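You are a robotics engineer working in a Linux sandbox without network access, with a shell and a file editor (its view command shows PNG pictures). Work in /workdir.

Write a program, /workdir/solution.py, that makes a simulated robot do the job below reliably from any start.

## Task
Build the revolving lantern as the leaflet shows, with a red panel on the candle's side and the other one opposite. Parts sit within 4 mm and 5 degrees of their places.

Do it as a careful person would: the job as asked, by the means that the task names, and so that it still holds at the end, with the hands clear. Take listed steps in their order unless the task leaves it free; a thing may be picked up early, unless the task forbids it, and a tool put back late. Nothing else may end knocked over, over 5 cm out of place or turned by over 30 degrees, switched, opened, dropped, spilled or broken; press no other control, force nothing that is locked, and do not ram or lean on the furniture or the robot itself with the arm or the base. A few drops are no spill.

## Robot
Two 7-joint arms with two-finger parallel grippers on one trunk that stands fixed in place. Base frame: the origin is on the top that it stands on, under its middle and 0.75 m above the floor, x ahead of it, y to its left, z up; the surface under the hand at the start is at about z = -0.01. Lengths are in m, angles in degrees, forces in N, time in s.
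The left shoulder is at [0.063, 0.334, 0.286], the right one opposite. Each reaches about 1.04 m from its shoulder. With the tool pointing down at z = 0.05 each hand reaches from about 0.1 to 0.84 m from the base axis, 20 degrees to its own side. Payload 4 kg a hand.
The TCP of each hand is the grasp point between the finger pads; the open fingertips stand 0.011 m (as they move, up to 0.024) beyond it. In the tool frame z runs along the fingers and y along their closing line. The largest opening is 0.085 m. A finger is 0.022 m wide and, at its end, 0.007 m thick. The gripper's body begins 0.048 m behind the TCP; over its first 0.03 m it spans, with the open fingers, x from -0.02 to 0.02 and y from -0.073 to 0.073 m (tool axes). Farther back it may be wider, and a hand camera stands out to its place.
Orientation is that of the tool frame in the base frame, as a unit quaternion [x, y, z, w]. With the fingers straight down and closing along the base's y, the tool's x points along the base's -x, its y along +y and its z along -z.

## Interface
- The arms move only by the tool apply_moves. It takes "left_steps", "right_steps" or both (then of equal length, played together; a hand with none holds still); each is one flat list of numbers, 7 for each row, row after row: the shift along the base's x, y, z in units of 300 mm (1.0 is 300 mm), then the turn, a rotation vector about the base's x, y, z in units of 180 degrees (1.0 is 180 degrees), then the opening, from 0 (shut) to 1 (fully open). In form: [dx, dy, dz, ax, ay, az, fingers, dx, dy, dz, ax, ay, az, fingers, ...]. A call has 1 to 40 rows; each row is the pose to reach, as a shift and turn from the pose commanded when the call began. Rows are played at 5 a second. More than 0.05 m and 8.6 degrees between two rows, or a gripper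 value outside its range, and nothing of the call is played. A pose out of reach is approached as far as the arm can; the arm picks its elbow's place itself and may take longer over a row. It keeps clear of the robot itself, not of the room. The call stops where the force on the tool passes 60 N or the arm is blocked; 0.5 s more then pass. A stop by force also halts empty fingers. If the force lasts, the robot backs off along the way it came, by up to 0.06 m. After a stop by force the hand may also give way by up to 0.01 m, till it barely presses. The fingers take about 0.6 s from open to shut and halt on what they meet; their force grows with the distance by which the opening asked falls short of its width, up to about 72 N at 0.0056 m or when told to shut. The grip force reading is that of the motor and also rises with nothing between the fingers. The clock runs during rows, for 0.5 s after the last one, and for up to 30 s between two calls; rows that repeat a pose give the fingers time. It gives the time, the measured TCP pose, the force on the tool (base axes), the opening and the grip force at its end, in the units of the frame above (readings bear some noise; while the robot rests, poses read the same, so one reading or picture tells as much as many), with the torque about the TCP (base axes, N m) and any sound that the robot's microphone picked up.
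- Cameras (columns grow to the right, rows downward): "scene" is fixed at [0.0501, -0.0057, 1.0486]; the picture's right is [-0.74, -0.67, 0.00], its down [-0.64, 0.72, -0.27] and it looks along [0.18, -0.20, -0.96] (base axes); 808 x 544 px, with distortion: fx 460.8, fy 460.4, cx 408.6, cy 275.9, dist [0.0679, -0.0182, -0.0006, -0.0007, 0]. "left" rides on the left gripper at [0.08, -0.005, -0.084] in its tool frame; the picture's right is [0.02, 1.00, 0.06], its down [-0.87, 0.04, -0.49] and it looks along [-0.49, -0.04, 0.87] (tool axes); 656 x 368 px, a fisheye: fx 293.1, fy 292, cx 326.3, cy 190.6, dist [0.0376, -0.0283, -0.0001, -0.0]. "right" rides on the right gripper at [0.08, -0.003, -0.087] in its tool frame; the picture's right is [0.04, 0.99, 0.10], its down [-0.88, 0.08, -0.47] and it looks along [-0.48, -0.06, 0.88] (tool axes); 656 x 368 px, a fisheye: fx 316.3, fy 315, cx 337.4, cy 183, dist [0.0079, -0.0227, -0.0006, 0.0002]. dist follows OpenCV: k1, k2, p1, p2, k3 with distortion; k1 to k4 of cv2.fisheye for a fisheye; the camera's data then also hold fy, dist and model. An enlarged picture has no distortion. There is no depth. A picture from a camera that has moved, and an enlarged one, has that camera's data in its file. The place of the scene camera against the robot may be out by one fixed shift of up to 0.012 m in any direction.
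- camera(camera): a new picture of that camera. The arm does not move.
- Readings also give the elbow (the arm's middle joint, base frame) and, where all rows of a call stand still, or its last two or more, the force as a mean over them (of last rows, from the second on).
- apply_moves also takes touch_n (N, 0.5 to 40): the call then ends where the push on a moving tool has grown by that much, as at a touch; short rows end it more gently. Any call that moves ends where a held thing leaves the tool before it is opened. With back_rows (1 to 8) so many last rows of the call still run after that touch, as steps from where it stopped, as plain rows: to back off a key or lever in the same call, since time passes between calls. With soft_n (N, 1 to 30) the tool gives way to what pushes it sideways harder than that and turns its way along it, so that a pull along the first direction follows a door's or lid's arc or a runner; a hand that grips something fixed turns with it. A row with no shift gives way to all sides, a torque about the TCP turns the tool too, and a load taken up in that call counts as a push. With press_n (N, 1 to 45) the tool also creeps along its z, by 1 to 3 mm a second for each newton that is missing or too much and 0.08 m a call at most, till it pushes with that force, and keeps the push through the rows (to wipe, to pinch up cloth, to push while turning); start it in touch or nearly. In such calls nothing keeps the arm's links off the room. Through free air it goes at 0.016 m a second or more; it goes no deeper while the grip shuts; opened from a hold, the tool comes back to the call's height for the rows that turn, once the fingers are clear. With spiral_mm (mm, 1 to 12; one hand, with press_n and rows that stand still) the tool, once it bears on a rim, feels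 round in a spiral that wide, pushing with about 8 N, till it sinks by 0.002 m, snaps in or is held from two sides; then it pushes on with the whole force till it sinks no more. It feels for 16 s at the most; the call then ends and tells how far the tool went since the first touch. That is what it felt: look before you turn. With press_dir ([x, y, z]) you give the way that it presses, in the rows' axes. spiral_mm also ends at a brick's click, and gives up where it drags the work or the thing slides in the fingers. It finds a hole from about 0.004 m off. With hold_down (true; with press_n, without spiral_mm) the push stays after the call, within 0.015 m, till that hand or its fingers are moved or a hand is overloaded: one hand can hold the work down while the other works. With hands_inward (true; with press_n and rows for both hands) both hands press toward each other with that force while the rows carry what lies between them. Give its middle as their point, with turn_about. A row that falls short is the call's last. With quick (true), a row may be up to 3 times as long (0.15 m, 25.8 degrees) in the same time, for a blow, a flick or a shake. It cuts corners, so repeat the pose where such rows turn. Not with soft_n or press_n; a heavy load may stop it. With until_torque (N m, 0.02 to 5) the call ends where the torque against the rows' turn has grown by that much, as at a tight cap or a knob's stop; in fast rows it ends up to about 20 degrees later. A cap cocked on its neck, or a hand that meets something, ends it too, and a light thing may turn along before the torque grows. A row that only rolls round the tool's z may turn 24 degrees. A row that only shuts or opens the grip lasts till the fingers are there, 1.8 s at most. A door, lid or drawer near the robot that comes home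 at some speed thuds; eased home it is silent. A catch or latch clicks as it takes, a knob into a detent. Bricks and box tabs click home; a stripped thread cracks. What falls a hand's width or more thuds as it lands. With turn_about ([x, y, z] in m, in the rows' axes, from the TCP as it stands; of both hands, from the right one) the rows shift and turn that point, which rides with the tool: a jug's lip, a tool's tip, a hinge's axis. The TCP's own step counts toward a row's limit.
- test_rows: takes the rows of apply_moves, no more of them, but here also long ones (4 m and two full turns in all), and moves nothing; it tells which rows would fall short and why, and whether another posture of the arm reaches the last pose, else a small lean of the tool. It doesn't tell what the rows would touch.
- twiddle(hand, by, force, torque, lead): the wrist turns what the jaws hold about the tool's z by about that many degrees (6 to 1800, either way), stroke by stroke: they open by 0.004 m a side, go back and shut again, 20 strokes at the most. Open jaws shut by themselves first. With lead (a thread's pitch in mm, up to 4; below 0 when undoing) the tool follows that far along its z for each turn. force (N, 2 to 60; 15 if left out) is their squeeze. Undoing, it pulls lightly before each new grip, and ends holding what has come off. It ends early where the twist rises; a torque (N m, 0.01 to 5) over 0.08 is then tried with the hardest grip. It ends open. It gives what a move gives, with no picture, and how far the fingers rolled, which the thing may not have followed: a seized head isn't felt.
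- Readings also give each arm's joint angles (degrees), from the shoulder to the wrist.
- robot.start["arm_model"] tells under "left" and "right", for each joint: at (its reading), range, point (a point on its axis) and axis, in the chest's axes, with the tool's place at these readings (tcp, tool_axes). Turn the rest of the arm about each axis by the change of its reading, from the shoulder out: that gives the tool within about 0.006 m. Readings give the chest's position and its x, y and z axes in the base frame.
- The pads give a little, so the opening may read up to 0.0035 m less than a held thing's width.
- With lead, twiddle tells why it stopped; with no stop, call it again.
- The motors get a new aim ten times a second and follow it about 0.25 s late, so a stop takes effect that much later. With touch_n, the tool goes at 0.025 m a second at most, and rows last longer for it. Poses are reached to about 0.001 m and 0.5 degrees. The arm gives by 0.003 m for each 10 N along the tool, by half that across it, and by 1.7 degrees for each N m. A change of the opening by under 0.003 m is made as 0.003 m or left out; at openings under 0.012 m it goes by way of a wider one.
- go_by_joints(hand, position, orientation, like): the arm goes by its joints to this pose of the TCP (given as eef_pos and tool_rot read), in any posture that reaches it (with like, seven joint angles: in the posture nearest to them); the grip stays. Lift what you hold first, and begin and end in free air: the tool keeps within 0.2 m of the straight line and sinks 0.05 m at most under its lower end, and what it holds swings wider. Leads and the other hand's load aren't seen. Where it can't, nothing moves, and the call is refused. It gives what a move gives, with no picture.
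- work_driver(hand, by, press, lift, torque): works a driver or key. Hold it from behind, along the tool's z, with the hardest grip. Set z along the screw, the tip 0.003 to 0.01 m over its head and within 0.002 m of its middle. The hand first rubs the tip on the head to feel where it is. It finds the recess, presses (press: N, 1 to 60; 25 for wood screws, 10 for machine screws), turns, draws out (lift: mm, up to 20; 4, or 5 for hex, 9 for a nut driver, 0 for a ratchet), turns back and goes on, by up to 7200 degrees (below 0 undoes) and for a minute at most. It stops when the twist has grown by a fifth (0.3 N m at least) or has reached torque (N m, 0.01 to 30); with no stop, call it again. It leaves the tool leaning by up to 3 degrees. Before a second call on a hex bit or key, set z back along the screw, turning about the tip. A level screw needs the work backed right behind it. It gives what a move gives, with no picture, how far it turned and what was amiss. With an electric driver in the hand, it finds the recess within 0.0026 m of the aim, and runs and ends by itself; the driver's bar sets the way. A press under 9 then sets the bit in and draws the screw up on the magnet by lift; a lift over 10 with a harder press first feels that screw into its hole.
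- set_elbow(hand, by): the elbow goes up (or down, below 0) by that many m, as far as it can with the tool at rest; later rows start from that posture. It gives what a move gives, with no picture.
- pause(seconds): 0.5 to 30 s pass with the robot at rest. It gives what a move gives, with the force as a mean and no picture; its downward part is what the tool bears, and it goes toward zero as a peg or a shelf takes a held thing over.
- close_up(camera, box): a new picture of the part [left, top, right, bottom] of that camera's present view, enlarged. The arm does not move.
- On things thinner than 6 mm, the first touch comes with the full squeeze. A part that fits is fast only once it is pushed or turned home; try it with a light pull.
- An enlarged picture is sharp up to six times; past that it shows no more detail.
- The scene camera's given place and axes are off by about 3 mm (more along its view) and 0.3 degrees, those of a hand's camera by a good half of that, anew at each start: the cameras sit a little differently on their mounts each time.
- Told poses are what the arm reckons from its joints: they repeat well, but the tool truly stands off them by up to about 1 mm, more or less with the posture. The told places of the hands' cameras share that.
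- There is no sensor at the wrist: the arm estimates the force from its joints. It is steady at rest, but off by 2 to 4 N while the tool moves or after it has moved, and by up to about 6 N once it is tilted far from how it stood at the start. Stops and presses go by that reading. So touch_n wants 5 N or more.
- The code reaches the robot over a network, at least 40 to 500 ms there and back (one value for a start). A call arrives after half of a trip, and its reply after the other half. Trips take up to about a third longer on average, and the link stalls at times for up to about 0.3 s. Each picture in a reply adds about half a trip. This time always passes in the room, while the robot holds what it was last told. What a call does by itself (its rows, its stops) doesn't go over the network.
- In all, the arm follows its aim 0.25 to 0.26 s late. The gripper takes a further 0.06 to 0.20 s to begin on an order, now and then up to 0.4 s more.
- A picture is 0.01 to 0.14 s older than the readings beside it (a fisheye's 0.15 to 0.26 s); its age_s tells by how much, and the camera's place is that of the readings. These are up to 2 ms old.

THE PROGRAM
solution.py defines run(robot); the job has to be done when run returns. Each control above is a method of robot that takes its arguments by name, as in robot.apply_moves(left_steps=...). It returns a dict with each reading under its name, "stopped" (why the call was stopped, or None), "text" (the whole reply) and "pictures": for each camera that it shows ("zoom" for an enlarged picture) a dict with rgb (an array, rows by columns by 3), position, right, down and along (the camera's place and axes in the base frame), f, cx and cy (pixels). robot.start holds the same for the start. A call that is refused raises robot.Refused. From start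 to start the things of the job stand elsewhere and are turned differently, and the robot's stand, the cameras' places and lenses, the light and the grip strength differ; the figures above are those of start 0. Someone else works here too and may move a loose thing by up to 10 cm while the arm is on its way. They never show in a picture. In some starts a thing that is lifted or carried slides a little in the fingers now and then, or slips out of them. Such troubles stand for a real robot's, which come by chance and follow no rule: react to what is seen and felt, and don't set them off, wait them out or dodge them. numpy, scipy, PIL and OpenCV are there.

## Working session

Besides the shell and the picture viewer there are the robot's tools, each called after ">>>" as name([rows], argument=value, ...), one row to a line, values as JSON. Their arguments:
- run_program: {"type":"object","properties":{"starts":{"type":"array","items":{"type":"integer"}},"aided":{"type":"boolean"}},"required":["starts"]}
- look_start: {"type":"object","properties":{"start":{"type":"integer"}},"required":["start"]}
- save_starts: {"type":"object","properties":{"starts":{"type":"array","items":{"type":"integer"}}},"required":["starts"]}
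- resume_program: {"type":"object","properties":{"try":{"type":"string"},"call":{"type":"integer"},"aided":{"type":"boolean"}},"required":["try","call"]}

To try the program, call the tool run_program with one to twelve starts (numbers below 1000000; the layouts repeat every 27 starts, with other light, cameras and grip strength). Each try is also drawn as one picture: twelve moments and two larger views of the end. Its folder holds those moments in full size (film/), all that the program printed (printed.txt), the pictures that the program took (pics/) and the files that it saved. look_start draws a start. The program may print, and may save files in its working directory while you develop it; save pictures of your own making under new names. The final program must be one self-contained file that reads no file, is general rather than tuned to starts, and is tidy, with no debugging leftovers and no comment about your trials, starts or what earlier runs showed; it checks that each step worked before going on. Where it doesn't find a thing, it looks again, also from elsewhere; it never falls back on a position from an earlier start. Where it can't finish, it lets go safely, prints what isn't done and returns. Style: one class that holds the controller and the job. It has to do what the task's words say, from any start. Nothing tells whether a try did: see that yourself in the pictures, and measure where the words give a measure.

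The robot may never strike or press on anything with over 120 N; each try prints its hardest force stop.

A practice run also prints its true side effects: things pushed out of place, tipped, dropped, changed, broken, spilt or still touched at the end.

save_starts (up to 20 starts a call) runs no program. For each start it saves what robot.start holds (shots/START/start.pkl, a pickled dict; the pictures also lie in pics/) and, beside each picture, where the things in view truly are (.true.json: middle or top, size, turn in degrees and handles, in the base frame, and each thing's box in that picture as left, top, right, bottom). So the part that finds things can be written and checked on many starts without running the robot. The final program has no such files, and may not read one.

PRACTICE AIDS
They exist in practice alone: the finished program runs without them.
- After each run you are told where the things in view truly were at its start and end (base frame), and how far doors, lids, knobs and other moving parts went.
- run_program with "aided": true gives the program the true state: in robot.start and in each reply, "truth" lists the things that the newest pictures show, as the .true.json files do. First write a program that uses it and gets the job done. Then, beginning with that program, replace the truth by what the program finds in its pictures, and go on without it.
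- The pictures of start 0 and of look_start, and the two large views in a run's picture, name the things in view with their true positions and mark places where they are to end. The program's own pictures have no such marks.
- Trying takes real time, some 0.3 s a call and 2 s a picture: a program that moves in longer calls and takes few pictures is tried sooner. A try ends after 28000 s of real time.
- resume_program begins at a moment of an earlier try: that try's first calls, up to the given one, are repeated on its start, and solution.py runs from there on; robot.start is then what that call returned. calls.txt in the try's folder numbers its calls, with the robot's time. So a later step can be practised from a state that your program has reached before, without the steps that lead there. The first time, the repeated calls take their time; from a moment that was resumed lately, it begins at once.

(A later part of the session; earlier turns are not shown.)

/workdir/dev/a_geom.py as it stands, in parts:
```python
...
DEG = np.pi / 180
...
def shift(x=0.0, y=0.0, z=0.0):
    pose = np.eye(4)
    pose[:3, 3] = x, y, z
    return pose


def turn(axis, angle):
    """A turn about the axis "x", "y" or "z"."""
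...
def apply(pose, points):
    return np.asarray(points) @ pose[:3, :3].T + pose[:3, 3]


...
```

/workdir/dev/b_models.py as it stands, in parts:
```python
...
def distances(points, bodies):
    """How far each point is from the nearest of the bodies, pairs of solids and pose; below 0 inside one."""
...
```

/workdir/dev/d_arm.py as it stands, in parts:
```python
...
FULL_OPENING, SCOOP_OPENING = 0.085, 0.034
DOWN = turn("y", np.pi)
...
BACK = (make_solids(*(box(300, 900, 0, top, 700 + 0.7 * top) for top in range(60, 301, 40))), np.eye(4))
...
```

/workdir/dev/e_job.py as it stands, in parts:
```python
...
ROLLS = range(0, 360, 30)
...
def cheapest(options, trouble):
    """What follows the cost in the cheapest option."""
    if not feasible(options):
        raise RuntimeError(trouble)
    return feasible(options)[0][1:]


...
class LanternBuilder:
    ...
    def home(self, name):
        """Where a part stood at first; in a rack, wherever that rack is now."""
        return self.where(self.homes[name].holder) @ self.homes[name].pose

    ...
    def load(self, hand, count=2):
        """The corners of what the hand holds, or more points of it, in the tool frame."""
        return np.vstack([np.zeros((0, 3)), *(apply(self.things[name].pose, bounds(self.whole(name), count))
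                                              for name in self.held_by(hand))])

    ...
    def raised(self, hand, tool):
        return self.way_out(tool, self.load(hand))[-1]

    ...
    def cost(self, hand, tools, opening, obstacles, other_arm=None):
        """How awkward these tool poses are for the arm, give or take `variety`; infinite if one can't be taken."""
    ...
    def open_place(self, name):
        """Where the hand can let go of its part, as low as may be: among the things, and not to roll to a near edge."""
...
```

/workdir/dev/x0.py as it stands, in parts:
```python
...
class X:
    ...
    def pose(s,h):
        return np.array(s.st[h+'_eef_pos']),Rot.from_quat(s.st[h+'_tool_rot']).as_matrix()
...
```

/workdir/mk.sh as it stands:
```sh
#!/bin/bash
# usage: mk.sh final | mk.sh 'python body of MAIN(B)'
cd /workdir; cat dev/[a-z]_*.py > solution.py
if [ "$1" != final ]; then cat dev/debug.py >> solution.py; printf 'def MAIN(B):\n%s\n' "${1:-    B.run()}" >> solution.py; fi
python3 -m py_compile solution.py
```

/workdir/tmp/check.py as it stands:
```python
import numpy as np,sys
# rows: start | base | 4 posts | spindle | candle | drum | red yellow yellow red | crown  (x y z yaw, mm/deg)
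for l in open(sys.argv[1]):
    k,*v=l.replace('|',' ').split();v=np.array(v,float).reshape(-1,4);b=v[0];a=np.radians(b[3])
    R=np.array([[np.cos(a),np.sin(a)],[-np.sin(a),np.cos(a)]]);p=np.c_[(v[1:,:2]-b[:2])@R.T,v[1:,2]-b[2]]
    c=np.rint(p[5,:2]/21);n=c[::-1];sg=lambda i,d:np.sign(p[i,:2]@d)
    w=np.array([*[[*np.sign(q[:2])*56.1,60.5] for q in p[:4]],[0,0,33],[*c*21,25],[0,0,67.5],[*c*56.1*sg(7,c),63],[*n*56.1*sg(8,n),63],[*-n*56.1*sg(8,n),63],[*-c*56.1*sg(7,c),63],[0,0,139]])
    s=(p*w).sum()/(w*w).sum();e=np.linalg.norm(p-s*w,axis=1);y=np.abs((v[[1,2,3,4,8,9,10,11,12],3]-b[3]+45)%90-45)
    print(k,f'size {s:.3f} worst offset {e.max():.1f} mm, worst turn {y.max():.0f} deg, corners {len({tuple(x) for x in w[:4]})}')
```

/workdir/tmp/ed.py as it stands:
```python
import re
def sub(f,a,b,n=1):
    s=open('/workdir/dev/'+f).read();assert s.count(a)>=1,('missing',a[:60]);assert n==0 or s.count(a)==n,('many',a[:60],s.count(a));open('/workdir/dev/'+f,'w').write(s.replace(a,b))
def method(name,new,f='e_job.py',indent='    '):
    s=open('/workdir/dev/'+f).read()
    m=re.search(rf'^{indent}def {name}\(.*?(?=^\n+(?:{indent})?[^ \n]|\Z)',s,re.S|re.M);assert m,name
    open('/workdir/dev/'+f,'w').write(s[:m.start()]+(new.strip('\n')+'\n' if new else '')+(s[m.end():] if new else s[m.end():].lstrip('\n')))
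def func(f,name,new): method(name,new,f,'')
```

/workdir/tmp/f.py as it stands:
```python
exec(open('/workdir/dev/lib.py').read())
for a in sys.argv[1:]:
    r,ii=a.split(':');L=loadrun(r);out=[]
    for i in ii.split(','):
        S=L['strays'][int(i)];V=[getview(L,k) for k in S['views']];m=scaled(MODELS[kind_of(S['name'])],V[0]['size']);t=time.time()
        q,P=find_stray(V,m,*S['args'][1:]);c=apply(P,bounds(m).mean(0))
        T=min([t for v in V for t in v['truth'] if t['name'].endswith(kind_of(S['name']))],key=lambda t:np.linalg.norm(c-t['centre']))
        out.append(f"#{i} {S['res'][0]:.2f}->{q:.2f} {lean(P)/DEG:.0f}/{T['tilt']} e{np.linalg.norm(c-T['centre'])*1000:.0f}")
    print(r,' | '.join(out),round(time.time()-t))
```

>>> run_program(starts=[3,23,7,20], aided=true)

```text
start 3: the program ran to its end; ended at 280 s after 86 calls; force stops 0; side effects: none; picture: runs/040_start3/film.png
truly, at the start (base frame, m): lantern base middle [0.331, -0.161, 0.015], turned -119.0 degrees; lantern post middle [0.18, 0.129, 0.073], turned 85.0 degrees; lantern post middle [0.179, 0.082, 0.073], turned 89.0 degrees; lantern post middle [0.178, 0.034, 0.073], turned 84.0 degrees; lantern post middle [0.176, -0.062, 0.073], turned -91.0 degrees; spindle middle [0.177, -0.014, 0.047], turned 173.0 degrees; short candle middle [0.416, 0.171, 0.012], turned 99.0 degrees; fish drum middle [0.345, 0.352, 0.023], turned 169.0 degrees; red panel middle [0.207, -0.375, 0.052], turned 102.0 degrees; yellow panel middle [0.169, -0.383, 0.052], turned 102.0 degrees; yellow panel middle [0.244, -0.367, 0.052], turned 102.0 degrees; red panel middle [0.284, -0.359, 0.052], turned 102.0 degrees; lantern crown middle [0.264, -0.565, 0.016], turned -120.0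 degrees; leaflet middle [0.592, -0.094, 0.136], turned -74.0 degrees; panel rack middle [0.226, -0.371, 0.008], turned -78.0 degrees; post rack middle [0.178, 0.034, 0.01], turned -91.0 degrees
truly, at the end (base frame, m): lantern base middle [0.331, -0.161, 0.015], turned -119.0 degrees; lantern post middle [0.309, 0.18, 0.005], turned -180.0 degrees; lantern post middle [0.179, 0.082, 0.073], turned 89.0 degrees; lantern post middle [0.178, 0.034, 0.073], turned 85.0 degrees; lantern post middle [0.176, -0.062, 0.073], turned -91.0 degrees; spindle middle [0.151, -0.18, 0.004], turned 90.0 degrees; short candle middle [0.416, 0.171, 0.012], turned 99.0 degrees; fish drum middle [0.345, 0.352, 0.023], turned 169.0 degrees; red panel middle [0.207, -0.375, 0.052], turned 102.0 degrees; yellow panel middle [0.169, -0.383, 0.052], turned 102.0 degrees; yellow panel middle [0.244, -0.367, 0.052], turned 102.0 degrees; red panel middle [0.284, -0.359, 0.052], turned 102.0 degrees; lantern crown middle [0.264, -0.565, 0.016], turned -120.0 degrees; panel rack middle [0.226, -0.371, 0.008], turned -78.0 degrees
spindle <171.0 -180.0 11.6 y0.0 t66.0> 66
post 1 <352.7 180.0 14.0 y-180.0 t-60.0> 60
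real 283 cpu 53

start 23: the program ran to its end; ended at 258 s after 85 calls; force stops 0; side effects: feast post on the floor; picture: runs/040_start23/film.png
truly, at the start (base frame, m): 
truly, at the end (base frame, m): 
spindle <361.2 140.0 15.4 y-180.0 t-30.0> 30
post 1 <206.6 -460.6 6.4 y60.0 t-78.0> 78
real 255 cpu 43

start 7: the program ran to its end; ended at 246 s after 83 calls; force stops 0; side effects: none; picture: runs/040_start7/film.png
truly, at the start (base frame, m): lantern base middle [0.279, -0.274, 0.016], turned -88.0 degrees; lantern post middle [0.204, 0.06, 0.072], turned 63.0 degrees; lantern post middle [0.183, 0.018, 0.072], turned 63.0 degrees; lantern post middle [0.161, -0.023, 0.072], turned -114.0 degrees; lantern post middle [0.119, -0.107, 0.072], turned 153.0 degrees; spindle middle [0.14, -0.065, 0.047], turned 127.0 degrees; short candle middle [0.429, -0.099, 0.013], turned -44.0 degrees; fish drum middle [0.326, -0.058, 0.023], turned -101.0 degrees; red panel middle [0.182, -0.437, 0.052], turned -101.0 degrees; yellow panel middle [0.29, -0.458, 0.052], turned 79.0 degrees; yellow panel middle [0.256, -0.451, 0.052], turned -101.0 degrees; red panel middle [0.219, -0.444, 0.052], turned 79.0 degrees; lantern crown middle [0.302, -0.663, 0.017], turned 169.0 degrees; mosquito coil box middle [0.677, 0.138, 0.056], turned -95.0 degrees; leaflet middle [0.604, -0.274, 0.122], turned -80.0 degrees; panel rack middle [0.236, -0.448, 0.009], turned -101.0 degrees
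truly, at the end (base frame, m): lantern base middle [0.279, -0.274, 0.016], turned -88.0 degrees; lantern post middle [0.349, 0.06, 0.006], turned 0.0 degrees; lantern post middle [0.183, 0.018, 0.072], turned 63.0 degrees; lantern post middle [0.161, -0.024, 0.072], turned -114.0 degrees; lantern post middle [0.119, -0.107, 0.072], turned 153.0 degrees; spindle middle [0.31, 0.141, 0.005], turned 90.0 degrees; short candle middle [0.429, -0.099, 0.013], turned -44.0 degrees; fish drum middle [0.326, -0.058, 0.023], turned -101.0 degrees; red panel middle [0.182, -0.437, 0.052], turned -101.0 degrees; yellow panel middle [0.29, -0.458, 0.052], turned 79.0 degrees; yellow panel middle [0.256, -0.451, 0.052], turned -101.0 degrees; red panel middle [0.219, -0.444, 0.052], turned 79.0 degrees; lantern crown middle [0.302, -0.663, 0.017], turned 169.0 degrees; panel rack middle [0.236, -0.448, 0.009], turned -101.0 degrees
spindle <329.5 140.0 15.1 y28.2 t56.8> 60
post 1 <391.8 60.0 14.5 y0.0 t60.0> 60
real 257 cpu 51

start 20: the program ran to its end; ended at 262 s after 92 calls; force stops 0; side effects: none; picture: runs/040_start20/film.png
truly, at the start (base frame, m): lantern base middle [0.291, -0.206, 0.014], turned -87.0 degrees; lantern post middle [0.157, 0.124, 0.077], turned 102.0 degrees; lantern post middle [0.203, -0.078, 0.077], turned 103.0 degrees; lantern post middle [0.18, 0.023, 0.077], turned 16.0 degrees; lantern post middle [0.191, -0.027, 0.077], turned 103.0 degrees; spindle middle [0.169, 0.074, 0.049], turned 37.0 degrees; short candle middle [0.241, 0.194, 0.011], turned -24.0 degrees; fish drum middle [0.158, -0.172, 0.023], turned -160.0 degrees; red panel middle [0.255, -0.433, 0.055], turned -69.0 degrees; yellow panel middle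 [0.217, -0.448, 0.055], turned -69.0 degrees; yellow panel middle [0.294, -0.418, 0.055], turned 111.0 degrees; red panel middle [0.332, -0.403, 0.055], turned 111.0 degrees; lantern crown middle [0.404, -0.665, 0.015], turned -162.0 degrees; panel rack middle [0.275, -0.425, 0.007], turned -69.0 degrees; leaflet middle [0.606, -0.236, 0.122], turned -64.0 degrees; post rack middle [0.18, 0.023, 0.009], turned -77.0 degrees
truly, at the end (base frame, m): lantern base middle [0.291, -0.206, 0.014], turned -87.0 degrees; lantern post middle [0.346, 0.181, 0.004], turned -90.0 degrees; lantern post middle [0.203, -0.078, 0.077], turned 103.0 degrees; lantern post middle [0.18, 0.023, 0.077], turned 17.0 degrees; lantern post middle [0.191, -0.028, 0.077], turned 103.0 degrees; spindle middle [0.31, -0.02, 0.042], turned -96.0 degrees; short candle middle [0.241, 0.194, 0.011], turned -24.0 degrees; fish drum middle [0.158, -0.172, 0.023], turned -160.0 degrees; red panel middle [0.255, -0.433, 0.055], turned -69.0 degrees; yellow panel middle [0.217, -0.448, 0.055], turned -69.0 degrees; yellow panel middle [0.294, -0.418, 0.055], turned 111.0 degrees; red panel middle [0.332, -0.403, 0.055], turned 111.0 degrees; lantern crown middle [0.404, -0.665, 0.015], turned -162.0 degrees; panel rack middle [0.275, -0.425, 0.007], turned -69.0 degrees
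spindle <310.0 -20.0 16.5 y150.0 t0.0> 0
post 1 <400.7 180.0 9.6 y90.0 t-0.0> 72
real 266 cpu 49
```

```bash
cd /workdir; grep -A4 "feel_down right <" runs/040_start23/log.txt | tail -7 | cut -c1-200; cat > tmp/p41.py <<'EOF'
exec(open('tmp/ed.py').read())
method('open_place','''    def open_place(self, name):
        """Where the hand can let go of its part, as low as may be: between the things, since there is table there."""
        thing, obstacles, options = self.things[name], [BACK, *self.obstacles(name)], []
        hand, feet = thing.holder, [home.pose[:3, 3] for home in self.homes.values() if not home.holder]
        spots = np.vstack([np.linspace(*pair, 9) for pair in itertools.combinations(feet, 2)])
        rooms = distances(spots, obstacles[:-1])
        for index, yaw, tilt in itertools.product(np.argsort(-rooms)[:20], ROLLS, range(-72, 73, 6)):
            tool = turn("z", yaw * DEG) @ DOWN @ turn("y", tilt * DEG)
            points = apply(tool, self.load(hand, 4))
            way = spots[index] - (*points.mean(0)[:2], points[:, 2].min())
            if distances(points + way, obstacles[:-1]).min() > 0.01:
                tool = shift(*way) @ tool
                effort = self.cost(hand, [tool, self.raised(hand, tool)], FULL_OPENING / 2, obstacles)
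                options.append((effort + 200 * np.ptp(points[:, 2]) - 100 * rooms[index], tool @ thing.pose))
        return cheapest(options, f"there is no place to lay the {name} down")[0]
''')
EOF
python3 tmp/p41.py;  ./mk.sh "    B.persist(B.survey);SEATS=dict(B.steps())
    for n in ('spindle','post 1'):
        B.take(n,B.where('base')@SEATS[n]);h=B.homes[n]
        B.homes[n]=SimpleNamespace(holder='base',pose=shift(2,0,0));B.put_back(n);B.homes[n]=h;print(n,_fmt(B.where(n)),round(lean(B.where(n))/DEG))
    B.clear_hands();B.robot.pause(seconds=30)"
```

```text
(no output)
```

>>> run_program(starts=[23,14,11], aided=true)

```text
start 23: the program ran to its end; ended at 288 s after 89 calls; force stops 0; side effects: none; picture: runs/041_start23/film.png
truly, at the start (base frame, m): 
truly, at the end (base frame, m): 
spindle <275.1 143.1 9.6 y60.0 t-66.0> 66
post 1 <227.6 167.8 6.9 y180.0 t-78.0> 78
real 284 cpu 65

start 14: the program ran to its end; ended at 315 s after 107 calls; force stops 0; side effects: none; picture: runs/041_start14/film.png
truly, at the start (base frame, m): lantern base middle [0.284, -0.262, 0.013], turned -86.0 degrees; lantern post middle [0.124, -0.086, 0.07], turned -16.0 degrees; lantern post middle [0.095, -0.224, 0.07], turned 78.0 degrees; lantern post middle [0.114, -0.132, 0.07], turned -101.0 degrees; lantern post middle [0.105, -0.178, 0.07], turned -16.0 degrees; spindle middle [0.134, -0.041, 0.044], turned -26.0 degrees; short candle middle [0.322, -0.066, 0.01], turned 176.0 degrees; fish drum middle [0.38, -0.117, 0.02], turned -49.0 degrees; red panel middle [0.421, -0.415, 0.049], turned 101.0 degrees; yellow panel middle [0.345, -0.43, 0.049], turned -79.0 degrees; yellow panel middle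 [0.308, -0.437, 0.049], turned -79.0 degrees; red panel middle [0.382, -0.422, 0.049], turned 101.0 degrees; lantern crown middle [0.267, -0.676, 0.014], turned -11.0 degrees; mosquito coil box middle [0.723, 0.007, 0.061], turned 102.0 degrees; panel rack middle [0.364, -0.426, 0.006], turned -79.0 degrees; leaflet middle [0.583, -0.305, 0.131], turned -88.0 degrees
truly, at the end (base frame, m): lantern base middle [0.284, -0.262, 0.013], turned -86.0 degrees; lantern post middle [0.189, -0.404, 0.004], turned -59.0 degrees; lantern post middle [0.095, -0.224, 0.07], turned 78.0 degrees; lantern post middle [0.114, -0.132, 0.07], turned -101.0 degrees; lantern post middle [0.105, -0.178, 0.07], turned -16.0 degrees; spindle middle [0.225, -0.531, 0.002], turned -88.0 degrees; short candle middle [0.322, -0.066, 0.01], turned 176.0 degrees; fish drum middle [0.38, -0.117, 0.02], turned -49.0 degrees; red panel middle [0.421, -0.415, 0.049], turned 101.0 degrees; yellow panel middle [0.345, -0.43, 0.049], turned -79.0 degrees; yellow panel middle [0.308, -0.437, 0.049], turned -79.0 degrees; red panel middle [0.382, -0.422, 0.049], turned 101.0 degrees; lantern crown middle [0.267, -0.676, 0.014], turned -11.0 degrees; panel rack middle [0.364, -0.426, 0.006], turned -79.0 degrees; stack of craft paper middle [0.512, -0.745, 0.001], turned -52.0 degrees
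spindle <249.5 -539.1 7.7 y52.2 t70.9> 78
post 1 <230.2 -379.7 6.9 y30.0 t78.0> 78
real 308 cpu 60

start 11: the program ran to its end; ended at 291 s after 103 calls; force stops 0; side effects: none; picture: runs/041_start11/film.png
truly, at the start (base frame, m): lantern base middle [0.191, -0.171, 0.016], turned 115.0 degrees; lantern post middle [0.145, 0.215, 0.078], turned -13.0 degrees; lantern post middle [0.134, 0.165, 0.078], turned 76.0 degrees; lantern post middle [0.1, 0.015, 0.078], turned 77.0 degrees; lantern post middle [0.112, 0.065, 0.078], turned -107.0 degrees; spindle middle [0.123, 0.115, 0.05], turned 135.0 degrees; short candle middle [0.256, 0.007, 0.013], turned -133.0 degrees; fish drum middle [0.3, 0.189, 0.024], turned 24.0 degrees; red panel middle [0.324, -0.367, 0.056], turned -88.0 degrees; yellow panel middle [0.282, -0.369, 0.056], turned -88.0 degrees; yellow panel middle [0.366, -0.366, 0.056], turned 92.0 degrees; red panel middle [0.405, -0.365, 0.056], turned 92.0 degrees; lantern crown middle [0.111, -0.637, 0.017], turned -144.0 degrees; leaflet middle [0.498, -0.017, 0.121], turned -89.0 degrees; panel rack middle [0.345, -0.367, 0.009], turned -88.0 degrees; post rack middle [0.123, 0.115, 0.011], turned -103.0 degrees
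truly, at the end (base frame, m): lantern base middle [0.191, -0.171, 0.016], turned 115.0 degrees; lantern post middle [0.325, -0.087, 0.006], turned -90.0 degrees; lantern post middle [0.135, 0.165, 0.078], turned 76.0 degrees; lantern post middle [0.1, 0.015, 0.078], turned 77.0 degrees; lantern post middle [0.112, 0.065, 0.078], turned -107.0 degrees; spindle middle [0.132, -0.423, 0.004], turned 148.0 degrees; short candle middle [0.256, 0.007, 0.013], turned -133.0 degrees; fish drum middle [0.3, 0.189, 0.024], turned 24.0 degrees; red panel middle [0.324, -0.367, 0.056], turned -88.0 degrees; yellow panel middle [0.282, -0.369, 0.056], turned -88.0 degrees; yellow panel middle [0.366, -0.366, 0.056], turned 92.0 degrees; red panel middle [0.405, -0.365, 0.056], turned 92.0 degrees; lantern crown middle [0.111, -0.637, 0.017], turned -144.0 degrees; panel rack middle [0.345, -0.367, 0.009], turned -88.0 degrees
spindle <170.8 -410.0 12.7 y-120.0 t-66.0> 66
post 1 <323.4 -140.2 7.6 y-0.0 t-0.0> 84
real 294 cpu 63
```

```bash
cd /workdir; for f in a_geom b_models c_vision d_arm; do diff dev_bak029/$f.py dev/$f.py; done; ./mk.sh final; python3 tmp/unused.py; awk 'length>120' solution.py; sed -n 1,30p solution.py; grep -n "open(\|truth\|pickle\|imwrite" solution.py; wc -l solution.py; rm -rf dev_bak042; cp -r dev dev_bak042
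```

```text
unused func __init__
"""Builds the revolving lantern: spindle and candle, drum, posts, panels, crown.

Every part has a small model of edges and solids. The hand cameras find a part by its colour,
and fitting the model's edges to an enlarged picture gives its pose, on the table or in the hand.
"""
import itertools
from contextlib import contextmanager, suppress
from functools import partial
from types import SimpleNamespace

import cv2
import numpy as np
from scipy.linalg import block_diag
from scipy.spatial.transform import Rotation

MM = 0.001
DEG = np.pi / 180
HANDS = ("left", "right")
OTHER = {"left": "right", "right": "left"}
QUADRANTS = ((1, 1), (-1, 1), (-1, -1), (1, -1))


# ---------------------------------------------------------------- poses (4 x 4 matrices)

def shift(x=0.0, y=0.0, z=0.0):
    pose = np.eye(4)
    pose[:3, 3] = x, y, z
    return pose


1899 solution.py
```

>>> run_program(starts=[1080,1081,1082,1083,1084,1085,1086,1087,1088,1101,1103,1105])

```text
start 1080: the program ran to its end; ended at 1096 s after 508 calls; force stops 0; side effects: none; picture: runs/042_start1080/film.png
truly, at the start (base frame, m): lantern base middle [0.136, -0.167, 0.011], turned -94.0 degrees; lantern post middle [0.21, 0.192, 0.075], turned 179.0 degrees; lantern post middle [0.21, 0.138, 0.075], turned 176.0 degrees; lantern post middle [0.21, 0.085, 0.075], turned 90.0 degrees; lantern post middle [0.211, 0.032, 0.075], turned -1.0 degrees; spindle middle [0.211, -0.021, 0.046], turned 99.0 degrees; short candle middle [0.095, 0.013, 0.007], turned 166.0 degrees; fish drum middle [0.307, -0.17, 0.019], turned -19.0 degrees; red panel middle [0.278, -0.368, 0.052], turned 78.0 degrees; yellow panel middle [0.361, -0.386, 0.052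], turned 78.0 degrees; yellow panel middle [0.236, -0.359, 0.052], turned -102.0 degrees; red panel middle [0.319, -0.377, 0.052], turned -102.0 degrees; lantern crown middle [0.279, -0.604, 0.012], turned -14.0 degrees; leaflet middle [0.58, -0.175, 0.12], turned -87.0 degrees; stack of craft paper middle [0.526, -0.623, -0.004], turned -71.0 degrees; mosquito coil box middle [0.697, 0.167, 0.053], turned -117.0 degrees
truly, at the end (base frame, m): lantern base middle [0.137, -0.167, 0.011], turned -94.0 degrees; lantern post middle [0.074, -0.223, 0.075], turned -4.0 degrees; lantern post middle [0.193, -0.231, 0.075], turned -4.0 degrees; lantern post middle [0.082, -0.104, 0.075], turned 86.0 degrees; lantern post middle [0.201, -0.112, 0.075], turned -4.0 degrees; spindle middle [0.138, -0.167, 0.046], turned 4.0 degrees; fish drum middle [0.138, -0.168, 0.083], turned 36.0 degrees; red panel middle [0.078, -0.164, 0.078], turned 86.0 degrees; yellow panel middle [0.141, -0.109, 0.078], turned 176.0 degrees; yellow panel middle [0.132, -0.227, 0.078], turned 176.0 degrees; red panel middle [0.197, -0.173, 0.078], turned -94.0 degrees; lantern crown middle [0.138, -0.168, 0.159], turned -94.0 degrees; panel rack middle [0.298, -0.372, 0.003], turned -102.0 degrees; stack of craft paper middle [0.526, -0.623, -0.004], turned -71.0 degrees
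the crown did not come to bear in its seat; trying again
The lantern is built.

start 1081: the program ran to its end; ended at 801 s after 440 calls; force stops 0; side effects: none; picture: runs/042_start1081/film.png
truly, at the start (base frame, m): lantern base middle [0.205, -0.021, 0.012], turned 97.0 degrees; lantern post middle [0.229, 0.381, 0.072], turned 96.0 degrees; lantern post middle [0.241, 0.183, 0.072], turned -176.0 degrees; lantern post middle [0.235, 0.282, 0.072], turned 90.0 degrees; lantern post middle [0.238, 0.233, 0.072], turned -87.0 degrees; spindle middle [0.232, 0.332, 0.045], turned -8.0 degrees; short candle middle [0.155, 0.249, 0.009], turned -16.0 degrees; fish drum middle [0.355, 0.216, 0.02], turned 6.0 degrees; red panel middle [0.397, -0.187, 0.051], turned -86.0 degrees; yellow panel middle [0.318, -0.193, 0.051], turned 94.0 degrees; yellow panel middle [0.279, -0.196, 0.051], turned -86.0 degrees; red panel middle [0.358, -0.19, 0.051], turned 94.0 degrees; lantern crown middle [0.369, -0.399, 0.013], turned 112.0 degrees; leaflet middle [0.574, 0.152, 0.123], turned -86.0 degrees; panel rack middle [0.338, -0.192, 0.005], turned -86.0 degrees; post rack middle [0.235, 0.282, 0.007], turned -86.0 degrees
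truly, at the end (base frame, m): lantern base middle [0.205, -0.022, 0.012], turned 97.0 degrees; lantern post middle [0.157, -0.084, 0.072], turned 97.0 degrees; lantern post middle [0.253, 0.04, 0.072], turned -172.0 degrees; lantern post middle [0.267, -0.07, 0.072], turned 8.0 degrees; lantern post middle [0.143, 0.027, 0.072], turned -173.0 degrees; spindle middle [0.205, -0.022, 0.045], turned -104.0 degrees; short candle middle [0.226, -0.019, 0.037], turned -99.0 degrees; fish drum middle [0.205, -0.022, 0.08], turned -33.0 degrees; red panel middle [0.15, -0.029, 0.075], turned -83.0 degrees; yellow panel middle [0.197, 0.033, 0.075], turned -173.0 degrees; yellow panel middle [0.211, -0.078, 0.075], turned 7.0 degrees; red panel middle [0.26, -0.016, 0.075], turned 97.0 degrees; lantern crown middle [0.205, -0.022, 0.15], turned -173.0 degrees; stack of craft paper middle [0.481, 0.512, -0.001], turned -113.0 degrees
The lantern is built.

start 1082: the program ran to its end; ended at 1021 s after 463 calls; force stops 0; side effects: none; picture: runs/042_start1082/film.png
truly, at the start (base frame, m): lantern base middle [0.341, -0.104, 0.015], turned 178.0 degrees; lantern post middle [0.1, 0.214, 0.077], turned 95.0 degrees; lantern post middle [0.115, 0.007, 0.078], turned -86.0 degrees; lantern post middle [0.108, 0.11, 0.077], turned 94.0 degrees; lantern post middle [0.112, 0.059, 0.077], turned 94.0 degrees; spindle middle [0.104, 0.162, 0.049], turned 174.0 degrees; short candle middle [0.375, 0.248, 0.011], turned -102.0 degrees; fish drum middle [0.091, -0.156, 0.023], turned -130.0 degrees; red panel middle [0.372, -0.315, 0.055], turned -84.0 degrees; yellow panel middle [0.33, -0.319, 0.055], turned -84.0 degrees; yellow panel middle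 [0.289, -0.323, 0.055], turned -84.0 degrees; red panel middle [0.415, -0.31, 0.055], turned -84.0 degrees; lantern crown middle [0.306, -0.502, 0.016], turned -105.0 degrees; leaflet middle [0.599, -0.098, 0.122], turned -101.0 degrees; panel rack middle [0.352, -0.317, 0.007], turned -84.0 degrees; mosquito coil box middle [0.655, 0.297, 0.057], turned 104.0 degrees
truly, at the end (base frame, m): lantern base middle [0.341, -0.104, 0.015], turned 178.0 degrees; lantern post middle [0.281, -0.16, 0.077], turned -92.0 degrees; lantern post middle [0.402, -0.048, 0.077], turned -93.0 degrees; lantern post middle [0.285, -0.044, 0.077], turned 88.0 degrees; lantern post middle [0.397, -0.164, 0.077], turned -2.0 degrees; spindle middle [0.341, -0.104, 0.049], turned 155.0 degrees; short candle middle [0.342, -0.082, 0.04], turned -91.0 degrees; fish drum middle [0.341, -0.104, 0.085], turned -88.0 degrees; red panel middle [0.344, -0.045, 0.08], turned -2.0 degrees; yellow panel middle [0.283, -0.102, 0.08], turned -92.0 degrees; yellow panel middle [0.399, -0.105, 0.08], turned -92.0 degrees; red panel middle [0.339, -0.162, 0.08], turned -2.0 degrees; lantern crown middle [0.341, -0.104, 0.159], turned -3.0 degrees
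The lantern is built.

start 1083: the program ran to its end; ended at 814 s after 445 calls; force stops 0; side effects: none; picture: runs/042_start1083/film.png
truly, at the start (base frame, m): lantern base middle [0.331, -0.161, 0.015], turned -119.0 degrees; lantern post middle [0.18, 0.129, 0.073], turned 86.0 degrees; lantern post middle [0.179, 0.082, 0.073], turned 89.0 degrees; lantern post middle [0.178, 0.034, 0.073], turned 86.0 degrees; lantern post middle [0.176, -0.062, 0.073], turned -91.0 degrees; spindle middle [0.177, -0.014, 0.047], turned 173.0 degrees; short candle middle [0.416, 0.171, 0.012], turned 99.0 degrees; fish drum middle [0.345, 0.351, 0.023], turned 169.0 degrees; red panel middle [0.208, -0.375, 0.052], turned 102.0 degrees; yellow panel middle [0.17, -0.383, 0.052], turned 102.0 degrees; yellow panel middle [0.244, -0.367, 0.052], turned 102.0 degrees; red panel middle [0.282, -0.359, 0.052], turned 102.0 degrees; lantern crown middle [0.263, -0.565, 0.016], turned -120.0 degrees; leaflet middle [0.592, -0.094, 0.136], turned -74.0 degrees; stack of craft paper middle [0.637, -0.581, 0.003], turned -72.0 degrees; post rack middle [0.178, 0.034, 0.01], turned -91.0 degrees
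truly, at the end (base frame, m): lantern base middle [0.33, -0.162, 0.015], turned -119.0 degrees; lantern post middle [0.257, -0.183, 0.073], turned 151.0 degrees; lantern post middle [0.351, -0.235, 0.073], turned 61.0 degrees; lantern post middle [0.309, -0.089, 0.073], turned 61.0 degrees; lantern post middle [0.403, -0.141, 0.073], turned -119.0 degrees; spindle middle [0.33, -0.162, 0.046], turned 39.0 degrees; short candle middle [0.312, -0.152, 0.039], turned 70.0 degrees; fish drum middle [0.33, -0.162, 0.08], turned -175.0 degrees; red panel middle [0.283, -0.137, 0.075], turned -119.0 degrees; yellow panel middle [0.356, -0.114, 0.075], turned -29.0 degrees; yellow panel middle [0.303, -0.209, 0.075], turned 151.0 degrees; red panel middle [0.377, -0.188, 0.075], turned 61.0 degrees; lantern crown middle [0.33, -0.162, 0.148], turned -29.0 degrees; panel rack middle [0.225, -0.371, 0.008], turned -79.0 degrees
The lantern is built.

start 1084: the program ran to its end; ended at 1246 s after 475 calls; force stops 0; side effects: none; picture: runs/042_start1084/film.png
truly, at the start (base frame, m): lantern base middle [0.319, -0.163, 0.011], turned -105.0 degrees; lantern post middle [0.226, 0.184, 0.074], turned -6.0 degrees; lantern post middle [0.219, 0.132, 0.074], turned 82.0 degrees; lantern post middle [0.197, -0.025, 0.074], turned 82.0 degrees; lantern post middle [0.211, 0.079, 0.074], turned 85.0 degrees; spindle middle [0.204, 0.027, 0.045], turned 96.0 degrees; short candle middle [0.275, 0.339, 0.007], turned 38.0 degrees; fish drum middle [0.345, 0.254, 0.019], turned 35.0 degrees; red panel middle [0.283, -0.351, 0.052], turned 69.0 degrees; yellow panel middle [0.322, -0.366, 0.052], turned 69.0 degrees; yellow panel middle [0.362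, -0.382, 0.052], turned 69.0 degrees; red panel middle [0.403, -0.398, 0.052], turned 69.0 degrees; lantern crown middle [0.371, -0.619, 0.012], turned -81.0 degrees; stack of craft paper middle [0.635, -0.673, -0.003], turned -113.0 degrees; post rack middle [0.211, 0.079, 0.005], turned -98.0 degrees; leaflet middle [0.601, -0.178, 0.122], turned -101.0 degrees
truly, at the end (base frame, m): lantern base middle [0.319, -0.163, 0.011], turned -105.0 degrees; lantern post middle [0.247, -0.205, 0.074], turned 75.0 degrees; lantern post middle [0.361, -0.235, 0.074], turned 75.0 degrees; lantern post middle [0.392, -0.121, 0.074], turned 75.0 degrees; lantern post middle [0.278, -0.09, 0.074], turned 75.0 degrees; spindle middle [0.32, -0.163, 0.045], turned 9.0 degrees; short candle middle [0.298, -0.157, 0.037], turned -171.0 degrees; fish drum middle [0.319, -0.163, 0.082], turned 64.0 degrees; red panel middle [0.263, -0.147, 0.077], turned 75.0 degrees; yellow panel middle [0.334, -0.106, 0.077], turned 164.0 degrees; yellow panel middle [0.303, -0.22, 0.077], turned 165.0 degrees; red panel middle [0.377, -0.178, 0.077], turned 75.0 degrees; lantern crown middle [0.319, -0.162, 0.157], turned 75.0 degrees; panel rack middle [0.343, -0.375, 0.003], turned -111.0 degrees
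The lantern is built.

start 1085: the program ran to its end; ended at 1103 s after 481 calls; force stops 0; side effects: none; picture: runs/042_start1085/film.png
truly, at the start (base frame, m): lantern base middle [0.309, 0.129, 0.01], turned -127.0 degrees; lantern post middle [0.237, 0.5, 0.072], turned 74.0 degrees; lantern post middle [0.223, 0.451, 0.072], turned -108.0 degrees; lantern post middle [0.209, 0.402, 0.072], turned 71.0 degrees; lantern post middle [0.181, 0.304, 0.072], turned 74.0 degrees; spindle middle [0.195, 0.353, 0.044], turned 2.0 degrees; short candle middle [0.419, 0.55, 0.007], turned -70.0 degrees; fish drum middle [0.134, 0.146, 0.019], turned -123.0 degrees; red panel middle [0.235, -0.06, 0.05], turned -103.0 degrees; yellow panel middle [0.193, -0.05, 0.05], turned 77.0 degrees; yellow panel middle [0.156, -0.042, 0.05], turned -103.0 degrees; red panel middle [0.275, -0.07, 0.05], turned 77.0 degrees; lantern crown middle [0.327, -0.288, 0.011], turned 96.0 degrees; post rack middle [0.209, 0.402, 0.005], turned -106.0 degrees; stack of craft paper middle [0.629, 0.553, -0.003], turned -50.0 degrees; panel rack middle [0.214, -0.055, 0.003], turned -103.0 degrees
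truly, at the end (base frame, m): lantern base middle [0.31, 0.129, 0.01], turned -127.0 degrees; lantern post middle [0.321, 0.048, 0.072], turned -37.0 degrees; lantern post middle [0.23, 0.117, 0.072], turned 143.0 degrees; lantern post middle [0.39, 0.14, 0.072], turned -37.0 degrees; lantern post middle [0.298, 0.209, 0.072], turned -36.0 degrees; spindle middle [0.31, 0.128, 0.044], turned -138.0 degrees; short candle middle [0.292, 0.141, 0.036], turned 149.0 degrees; fish drum middle [0.31, 0.128, 0.08], turned -130.0 degrees; red panel middle [0.264, 0.162, 0.075], turned -127.0 degrees; yellow panel middle [0.276, 0.082, 0.075], turned 143.0 degrees; yellow panel middle [0.345, 0.174, 0.075], turned -37.0 degrees; red panel middle [0.355, 0.094, 0.075], turned 52.0 degrees; lantern crown middle [0.31, 0.128, 0.153], turned 53.0 degrees; post rack middle [0.208, 0.401, 0.005], turned -106.0 degrees
The lantern is built.

start 1086: the program ran to its end; ended at 970 s after 479 calls; force stops 0; side effects: none; picture: runs/042_start1086/film.png
truly, at the start (base frame, m): lantern base middle [0.333, -0.122, 0.018], turned 104.0 degrees; lantern post middle [0.174, 0.231, 0.081], turned -75.0 degrees; lantern post middle [0.191, 0.181, 0.081], turned -68.0 degrees; lantern post middle [0.243, 0.031, 0.081], turned -161.0 degrees; lantern post middle [0.226, 0.081, 0.081], turned 21.0 degrees; spindle middle [0.209, 0.131, 0.052], turned 112.0 degrees; short candle middle [0.414, 0.029, 0.014], turned -44.0 degrees; fish drum middle [0.132, -0.172, 0.026], turned 45.0 degrees; red panel middle [0.191, -0.322, 0.059], turned -92.0 degrees; yellow panel middle [0.149, -0.321, 0.059], turned -92.0 degrees; yellow panel middle [0.273, -0.325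, 0.059], turned 88.0 degrees; red panel middle [0.233, -0.324, 0.059], turned 88.0 degrees; lantern crown middle [0.378, -0.538, 0.019], turned -17.0 degrees; leaflet middle [0.578, -0.193, 0.139], turned -82.0 degrees; stack of craft paper middle [0.682, -0.519, 0.004], turned -66.0 degrees; mosquito coil box middle [0.693, 0.322, 0.055], turned -121.0 degrees
truly, at the end (base frame, m): lantern base middle [0.331, -0.121, 0.018], turned 104.0 degrees; lantern post middle [0.288, -0.192, 0.081], turned -76.0 degrees; lantern post middle [0.259, -0.078, 0.081], turned -77.0 degrees; lantern post middle [0.374, -0.049, 0.081], turned -166.0 degrees; lantern post middle [0.402, -0.164, 0.081], turned 14.0 degrees; spindle middle [0.331, -0.12, 0.052], turned 18.0 degrees; short candle middle [0.353, -0.116, 0.044], turned -60.0 degrees; fish drum middle [0.331, -0.12, 0.089], turned 44.0 degrees; red panel middle [0.388, -0.106, 0.084], turned -76.0 degrees; yellow panel middle [0.317, -0.063, 0.084], turned 14.0 degrees; yellow panel middle [0.345, -0.177, 0.084], turned 14.0 degrees; red panel middle [0.273, -0.134, 0.084], turned 104.0 degrees; lantern crown middle [0.33, -0.12, 0.164], turned 104.0 degrees
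the drum is not where it was; trying again
The lantern is built.

start 1087: the program ran to its end; ended at 1943 s after 797 calls; force stops 0; side effects: none; picture: runs/042_start1087/film.png
truly, at the start (base frame, m): lantern base middle [0.279, -0.274, 0.016], turned -88.0 degrees; lantern post middle [0.204, 0.06, 0.072], turned 63.0 degrees; lantern post middle [0.183, 0.018, 0.072], turned 63.0 degrees; lantern post middle [0.161, -0.023, 0.072], turned -114.0 degrees; lantern post middle [0.119, -0.107, 0.072], turned 153.0 degrees; spindle middle [0.14, -0.065, 0.047], turned 127.0 degrees; short candle middle [0.429, -0.099, 0.013], turned -44.0 degrees; fish drum middle [0.326, -0.058, 0.023], turned -101.0 degrees; red panel middle [0.182, -0.437, 0.052], turned -101.0 degrees; yellow panel middle [0.29, -0.458, 0.052], turned 79.0 degrees; yellow panel middle [0.256, -0.452, 0.052], turned -101.0 degrees; red panel middle [0.219, -0.445, 0.052], turned 79.0 degrees; lantern crown middle [0.302, -0.663, 0.017], turned 168.0 degrees; post rack middle [0.161, -0.023, 0.011], turned -117.0 degrees; panel rack middle [0.236, -0.448, 0.009], turned -101.0 degrees; stack of craft paper middle [0.522, 0.223, 0.004], turned -115.0 degrees
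truly, at the end (base frame, m): lantern base middle [0.279, -0.271, 0.016], turned -89.0 degrees; lantern post middle [0.227, -0.324, 0.072], turned 1.0 degrees; lantern post middle [0.225, -0.219, 0.072], turned 91.0 degrees; lantern post middle [0.332, -0.322, 0.072], turned -179.0 degrees; lantern post middle [0.33, -0.217, 0.072], turned 91.0 degrees; spindle middle [0.279, -0.27, 0.046], turned 75.0 degrees; short candle middle [0.259, -0.271, 0.039], turned -148.0 degrees; fish drum middle [0.279, -0.27, 0.079], turned 126.0 degrees; red panel middle [0.226, -0.272, 0.075], turned 91.0 degrees; yellow panel middle [0.277, -0.218, 0.075], turned -179.0 degrees; yellow panel middle [0.279, -0.323, 0.075], turned 1.0 degrees; red panel middle [0.331, -0.27, 0.075], turned 91.0 degrees; lantern crown middle [0.278, -0.271, 0.146], turned 1.0 degrees; panel rack middle [0.236, -0.448, 0.009], turned -101.0 degrees
the post 2 slipped out of the right hand; trying again
the fingers had no room to take the post 2; trying again
the post 2 is not where it was; trying again
the fingers had no room to take the post 2; trying again
the post 2 is not where it was; trying again
The lantern is built.

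start 1088: the program ran to its end; ended at 734 s after 416 calls; force stops 0; side effects: none; picture: runs/042_start1088/film.png
truly, at the start (base frame, m): lantern base middle [0.245, -0.245, 0.014], turned -95.0 degrees; lantern post middle [0.229, 0.118, 0.079], turned 90.0 degrees; lantern post middle [0.23, 0.065, 0.079], turned 91.0 degrees; lantern post middle [0.231, 0.011, 0.079], turned 2.0 degrees; lantern post middle [0.231, -0.043, 0.079], turned -179.0 degrees; spindle middle [0.232, -0.096, 0.049], turned -108.0 degrees; short candle middle [0.134, 0.134, 0.011], turned 13.0 degrees; fish drum middle [0.415, -0.042, 0.022], turned -164.0 degrees; red panel middle [0.205, -0.41, 0.056], turned 80.0 degrees; yellow panel middle [0.333, -0.432, 0.056], turned 80.0 degrees; yellow panel middle [0.291, -0.425, 0.056], turned 80.0 degrees; red panel middle [0.248, -0.418, 0.056], turned 80.0 degrees; lantern crown middle [0.029, -0.559, 0.015], turned -72.0 degrees; leaflet middle [0.518, -0.356, 0.12], turned -82.0 degrees; mosquito coil box middle [0.702, 0.08, 0.061], turned -107.0 degrees; panel rack middle [0.269, -0.421, 0.006], turned -100.0 degrees
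truly, at the end (base frame, m): lantern base middle [0.245, -0.245, 0.014], turned -95.0 degrees; lantern post middle [0.18, -0.299, 0.079], turned 175.0 degrees; lantern post middle [0.191, -0.179, 0.079], turned 85.0 degrees; lantern post middle [0.3, -0.31, 0.079], turned -95.0 degrees; lantern post middle [0.31, -0.19, 0.079], turned 175.0 degrees; spindle middle [0.246, -0.245, 0.049], turned -56.0 degrees; short candle middle [0.223, -0.242, 0.041], turned 113.0 degrees; fish drum middle [0.245, -0.245, 0.087], turned -64.0 degrees; red panel middle [0.185, -0.238, 0.081], turned -95.0 degrees; yellow panel middle [0.25, -0.185, 0.081], turned 174.0 degrees; yellow panel middle [0.239, -0.304, 0.081], turned 175.0 degrees; red panel middle [0.305, -0.249, 0.081], turned 85.0 degrees; lantern crown middle [0.246, -0.245, 0.163], turned -5.0 degrees; panel rack middle [0.269, -0.421, 0.006], turned -100.0 degrees; stack of craft paper middle [0.498, -0.711, -0.001], turned -116.0 degrees
The lantern is built.

start 1101: the program ran to its end; ended at 959 s after 462 calls; force stops 0; side effects: none; picture: runs/042_start1101/film.png
truly, at the start (base frame, m): lantern base middle [0.14, 0.187, 0.013], turned 95.0 degrees; lantern post middle [0.232, 0.353, 0.072], turned 108.0 degrees; lantern post middle [0.195, 0.495, 0.072], turned 107.0 degrees; lantern post middle [0.22, 0.4, 0.072], turned -76.0 degrees; lantern post middle [0.245, 0.305, 0.072], turned 15.0 degrees; spindle middle [0.207, 0.447, 0.045], turned 149.0 degrees; short candle middle [0.343, 0.366, 0.01], turned -89.0 degrees; fish drum middle [0.35, 0.202, 0.021], turned 103.0 degrees; red panel middle [0.196, -0.024, 0.051], turned -106.0 degrees; yellow panel middle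 [0.156, -0.013, 0.051], turned 74.0 degrees; yellow panel middle [0.12, -0.003, 0.051], turned -106.0 degrees; red panel middle [0.234, -0.035, 0.051], turned 74.0 degrees; lantern crown middle [0.356, -0.259, 0.014], turned -1.0 degrees; leaflet middle [0.571, 0.111, 0.136], turned -91.0 degrees; stack of craft paper middle [0.443, 0.703, 0.0], turned -54.0 degrees; panel rack middle [0.176, -0.018, 0.006], turned -106.0 degrees
truly, at the end (base frame, m): lantern base middle [0.14, 0.187, 0.013], turned 95.0 degrees; lantern post middle [0.08, 0.237, 0.072], turned -85.0 degrees; lantern post middle [0.091, 0.128, 0.072], turned 5.0 degrees; lantern post middle [0.2, 0.138, 0.072], turned -175.0 degrees; lantern post middle [0.19, 0.247, 0.072], turned 5.0 degrees; spindle middle [0.14, 0.187, 0.045], turned 122.0 degrees; short candle middle [0.16, 0.19, 0.038], turned -69.0 degrees; fish drum middle [0.14, 0.188, 0.08], turned -12.0 degrees; red panel middle [0.195, 0.194, 0.075], turned -85.0 degrees; yellow panel middle [0.135, 0.242, 0.075], turned 6.0 degrees; yellow panel middle [0.145, 0.132, 0.075], turned -175.0 degrees; red panel middle [0.086, 0.183, 0.075], turned 95.0 degrees; lantern crown middle [0.14, 0.188, 0.149], turned 95.0 degrees; stack of craft paper middle [0.443, 0.703, 0.0], turned -54.0 degrees; post rack middle [0.219, 0.399, 0.008], turned -75.0 degrees
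The lantern is built.

start 1103: the program ran to its end; ended at 1035 s after 458 calls; force stops 0; side effects: none; picture: runs/042_start1103/film.png
truly, at the start (base frame, m): 
truly, at the end (base frame, m): 
The lantern is built.

start 1105: the program ran to its end; ended at 748 s after 409 calls; force stops 0; side effects: none; picture: runs/042_start1105/film.png
truly, at the start (base frame, m): lantern base middle [0.336, 0.252, 0.018], turned 101.0 degrees; lantern post middle [0.215, 0.592, 0.076], turned 83.0 degrees; lantern post middle [0.211, 0.544, 0.076], turned 178.0 degrees; lantern post middle [0.208, 0.496, 0.076], turned 84.0 degrees; lantern post middle [0.204, 0.448, 0.076], turned -6.0 degrees; spindle middle [0.2, 0.4, 0.05], turned 49.0 degrees; short candle middle [0.258, 0.697, 0.015], turned -105.0 degrees; fish drum middle [0.384, 0.407, 0.026], turned -7.0 degrees; red panel middle [0.169, 0.063, 0.056], turned -89.0 degrees; yellow panel middle [0.13, 0.062, 0.056], turned -89.0 degrees; yellow panel middle [0.092, 0.061, 0.056], turned -89.0 degrees; red panel middle [0.209, 0.063, 0.056], turned -89.0 degrees; lantern crown middle [0.334, -0.189, 0.019], turned 48.0 degrees; panel rack middle [0.151, 0.062, 0.011], turned -89.0 degrees; leaflet middle [0.57, 0.276, 0.137], turned -99.0 degrees; post rack middle [0.208, 0.496, 0.013], turned -94.0 degrees
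truly, at the end (base frame, m): lantern base middle [0.334, 0.251, 0.018], turned 101.0 degrees; lantern post middle [0.291, 0.188, 0.076], turned 11.0 degrees; lantern post middle [0.397, 0.208, 0.076], turned 101.0 degrees; lantern post middle [0.271, 0.293, 0.076], turned 10.0 degrees; lantern post middle [0.376, 0.314, 0.076], turned 11.0 degrees; spindle middle [0.333, 0.251, 0.05], turned -43.0 degrees; short candle middle [0.353, 0.255, 0.042], turned 116.0 degrees; fish drum middle [0.333, 0.251, 0.083], turned -56.0 degrees; red panel middle [0.386, 0.261, 0.079], turned -79.0 degrees; yellow panel middle [0.323, 0.303, 0.079], turned 11.0 degrees; yellow panel middle [0.344, 0.198, 0.079], turned 11.0 degrees; red panel middle [0.281, 0.24, 0.079], turned -79.0 degrees; lantern crown middle [0.334, 0.251, 0.152], turned 11.0 degrees; post rack middle [0.207, 0.495, 0.013], turned -95.0 degrees
The lantern is built.
```

```bash
cd /workdir; cat > tmp/e3.txt <<'EOF'
1081 205 -22 12 97|157 -84 72 97|253 40 72 -172|267 -70 72 8|143 27 72 -173|205 -22 45 0|226 -19 37 0|205 -22 80 0|150 -29 75 -83|197 33 75 -173|211 -78 75 7|260 -16 75 97|205 -22 150 -173
1082 341 -104 15 178|281 -160 77 -92|402 -48 77 -93|285 -44 77 88|397 -164 77 -2|341 -104 49 0|342 -82 40 0|341 -104 85 0|344 -45 80 -2|283 -102 80 -92|399 -105 80 -92|339 -162 80 -2|341 -104 159 -3
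1083 330 -162 15 -119|257 -183 73 151|351 -235 73 61|309 -89 73 61|403 -141 73 -119|330 -162 46 0|312 -152 39 0|330 -162 80 0|283 -137 75 -119|356 -114 75 -29|303 -209 75 151|377 -188 75 61|330 -162 148 -29
1084 319 -163 11 -105|247 -205 74 75|361 -235 74 75|392 -121 74 75|278 -90 74 75|320 -163 45 0|298 -157 37 0|319 -163 82 0|263 -147 77 75|334 -106 77 164|303 -220 77 165|377 -178 77 75|319 -162 157 75
1085 310 129 10 -127|321 48 72 -37|230 117 72 143|390 140 72 -37|298 209 72 -36|310 128 44 0|292 141 36 0|310 128 80 0|264 162 75 -127|276 82 75 143|345 174 75 -37|355 94 75 52|310 128 153 53
1086 331 -121 18 104|288 -192 81 -76|259 -78 81 -77|374 -49 81 -166|402 -164 81 14|331 -120 52 0|353 -116 44 0|331 -120 89 0|388 -106 84 -76|317 -63 84 14|345 -177 84 14|273 -134 84 104|330 -120 164 104
1087 279 -271 16 -89|227 -324 72 1|225 -219 72 91|332 -322 72 -179|330 -217 72 91|279 -270 46 0|259 -271 39 0|279 -270 79 0|226 -272 75 91|277 -218 75 -179|279 -323 75 1|331 -270 75 91|278 -271 146 1
1088 245 -245 14 -95|180 -299 79 175|191 -179 79 85|300 -310 79 -95|310 -190 79 175|246 -245 49 0|223 -242 41 0|245 -245 87 0|185 -238 81 -95|250 -185 81 174|239 -304 81 175|305 -249 81 85|246 -245 163 -5
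1101 140 187 13 95|80 237 72 -85|91 128 72 5|200 138 72 -175|190 247 72 5|140 187 45 0|160 190 38 0|140 188 80 0|195 194 75 -85|135 242 75 6|145 132 75 -175|86 183 75 95|140 188 149 95
1105 334 251 18 101|291 188 76 11|397 208 76 101|271 293 76 10|376 314 76 11|333 251 50 0|353 255 42 0|333 251 83 0|386 261 79 -79|323 303 79 11|344 198 79 11|281 240 79 -79|334 251 152 11
EOF
python3 tmp/check.py tmp/e3.txt; python3 - <<'EOF'
import glob,cv2,numpy as np
ims=[]
for s in (1080,1103):
    f=sorted(glob.glob(f'/workdir/runs/042_start{s}/pics/*zoom*.png'));print(s,len(f),f[-3:])
    for k in (f[-1],):
        a=cv2.imread(k);sc=600/max(a.shape[:2]);a=cv2.resize(a,None,fx=sc,fy=sc);b=np.zeros((600,600,3),np.uint8);b[:a.shape[0],:a.shape[1]]=a[:600,:600];ims.append(b)
cv2.imwrite('/workdir/tmp/a.png',np.hstack(ims))
EOF
```

```text
1081 size 0.994 worst offset 1.3 mm, worst turn 1 deg, corners 4
1082 size 1.034 worst offset 1.4 mm, worst turn 1 deg, corners 4
1083 size 0.957 worst offset 1.1 mm, worst turn 0 deg, corners 4
1084 size 1.050 worst offset 1.2 mm, worst turn 1 deg, corners 4
1085 size 1.026 worst offset 1.7 mm, worst turn 1 deg, corners 4
1086 size 1.049 worst offset 1.5 mm, worst turn 1 deg, corners 4
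1087 size 0.934 worst offset 1.3 mm, worst turn 0 deg, corners 4
1088 size 1.071 worst offset 1.8 mm, worst turn 1 deg, corners 4
1101 size 0.980 worst offset 2.2 mm, worst turn 1 deg, corners 4
1105 size 0.961 worst offset 1.2 mm, worst turn 1 deg, corners 4
1080 78 ['/workdir/runs/042_start1080/pics/548_zoom.png', '/workdir/runs/042_start1080/pics/552_zoom.png', '/workdir/runs/042_start1080/pics/559_zoom.png']
1103 77 ['/workdir/runs/042_start1103/pics/497_zoom.png', '/workdir/runs/042_start1103/pics/501_zoom.png', '/workdir/runs/042_start1103/pics/508_zoom.png']
```

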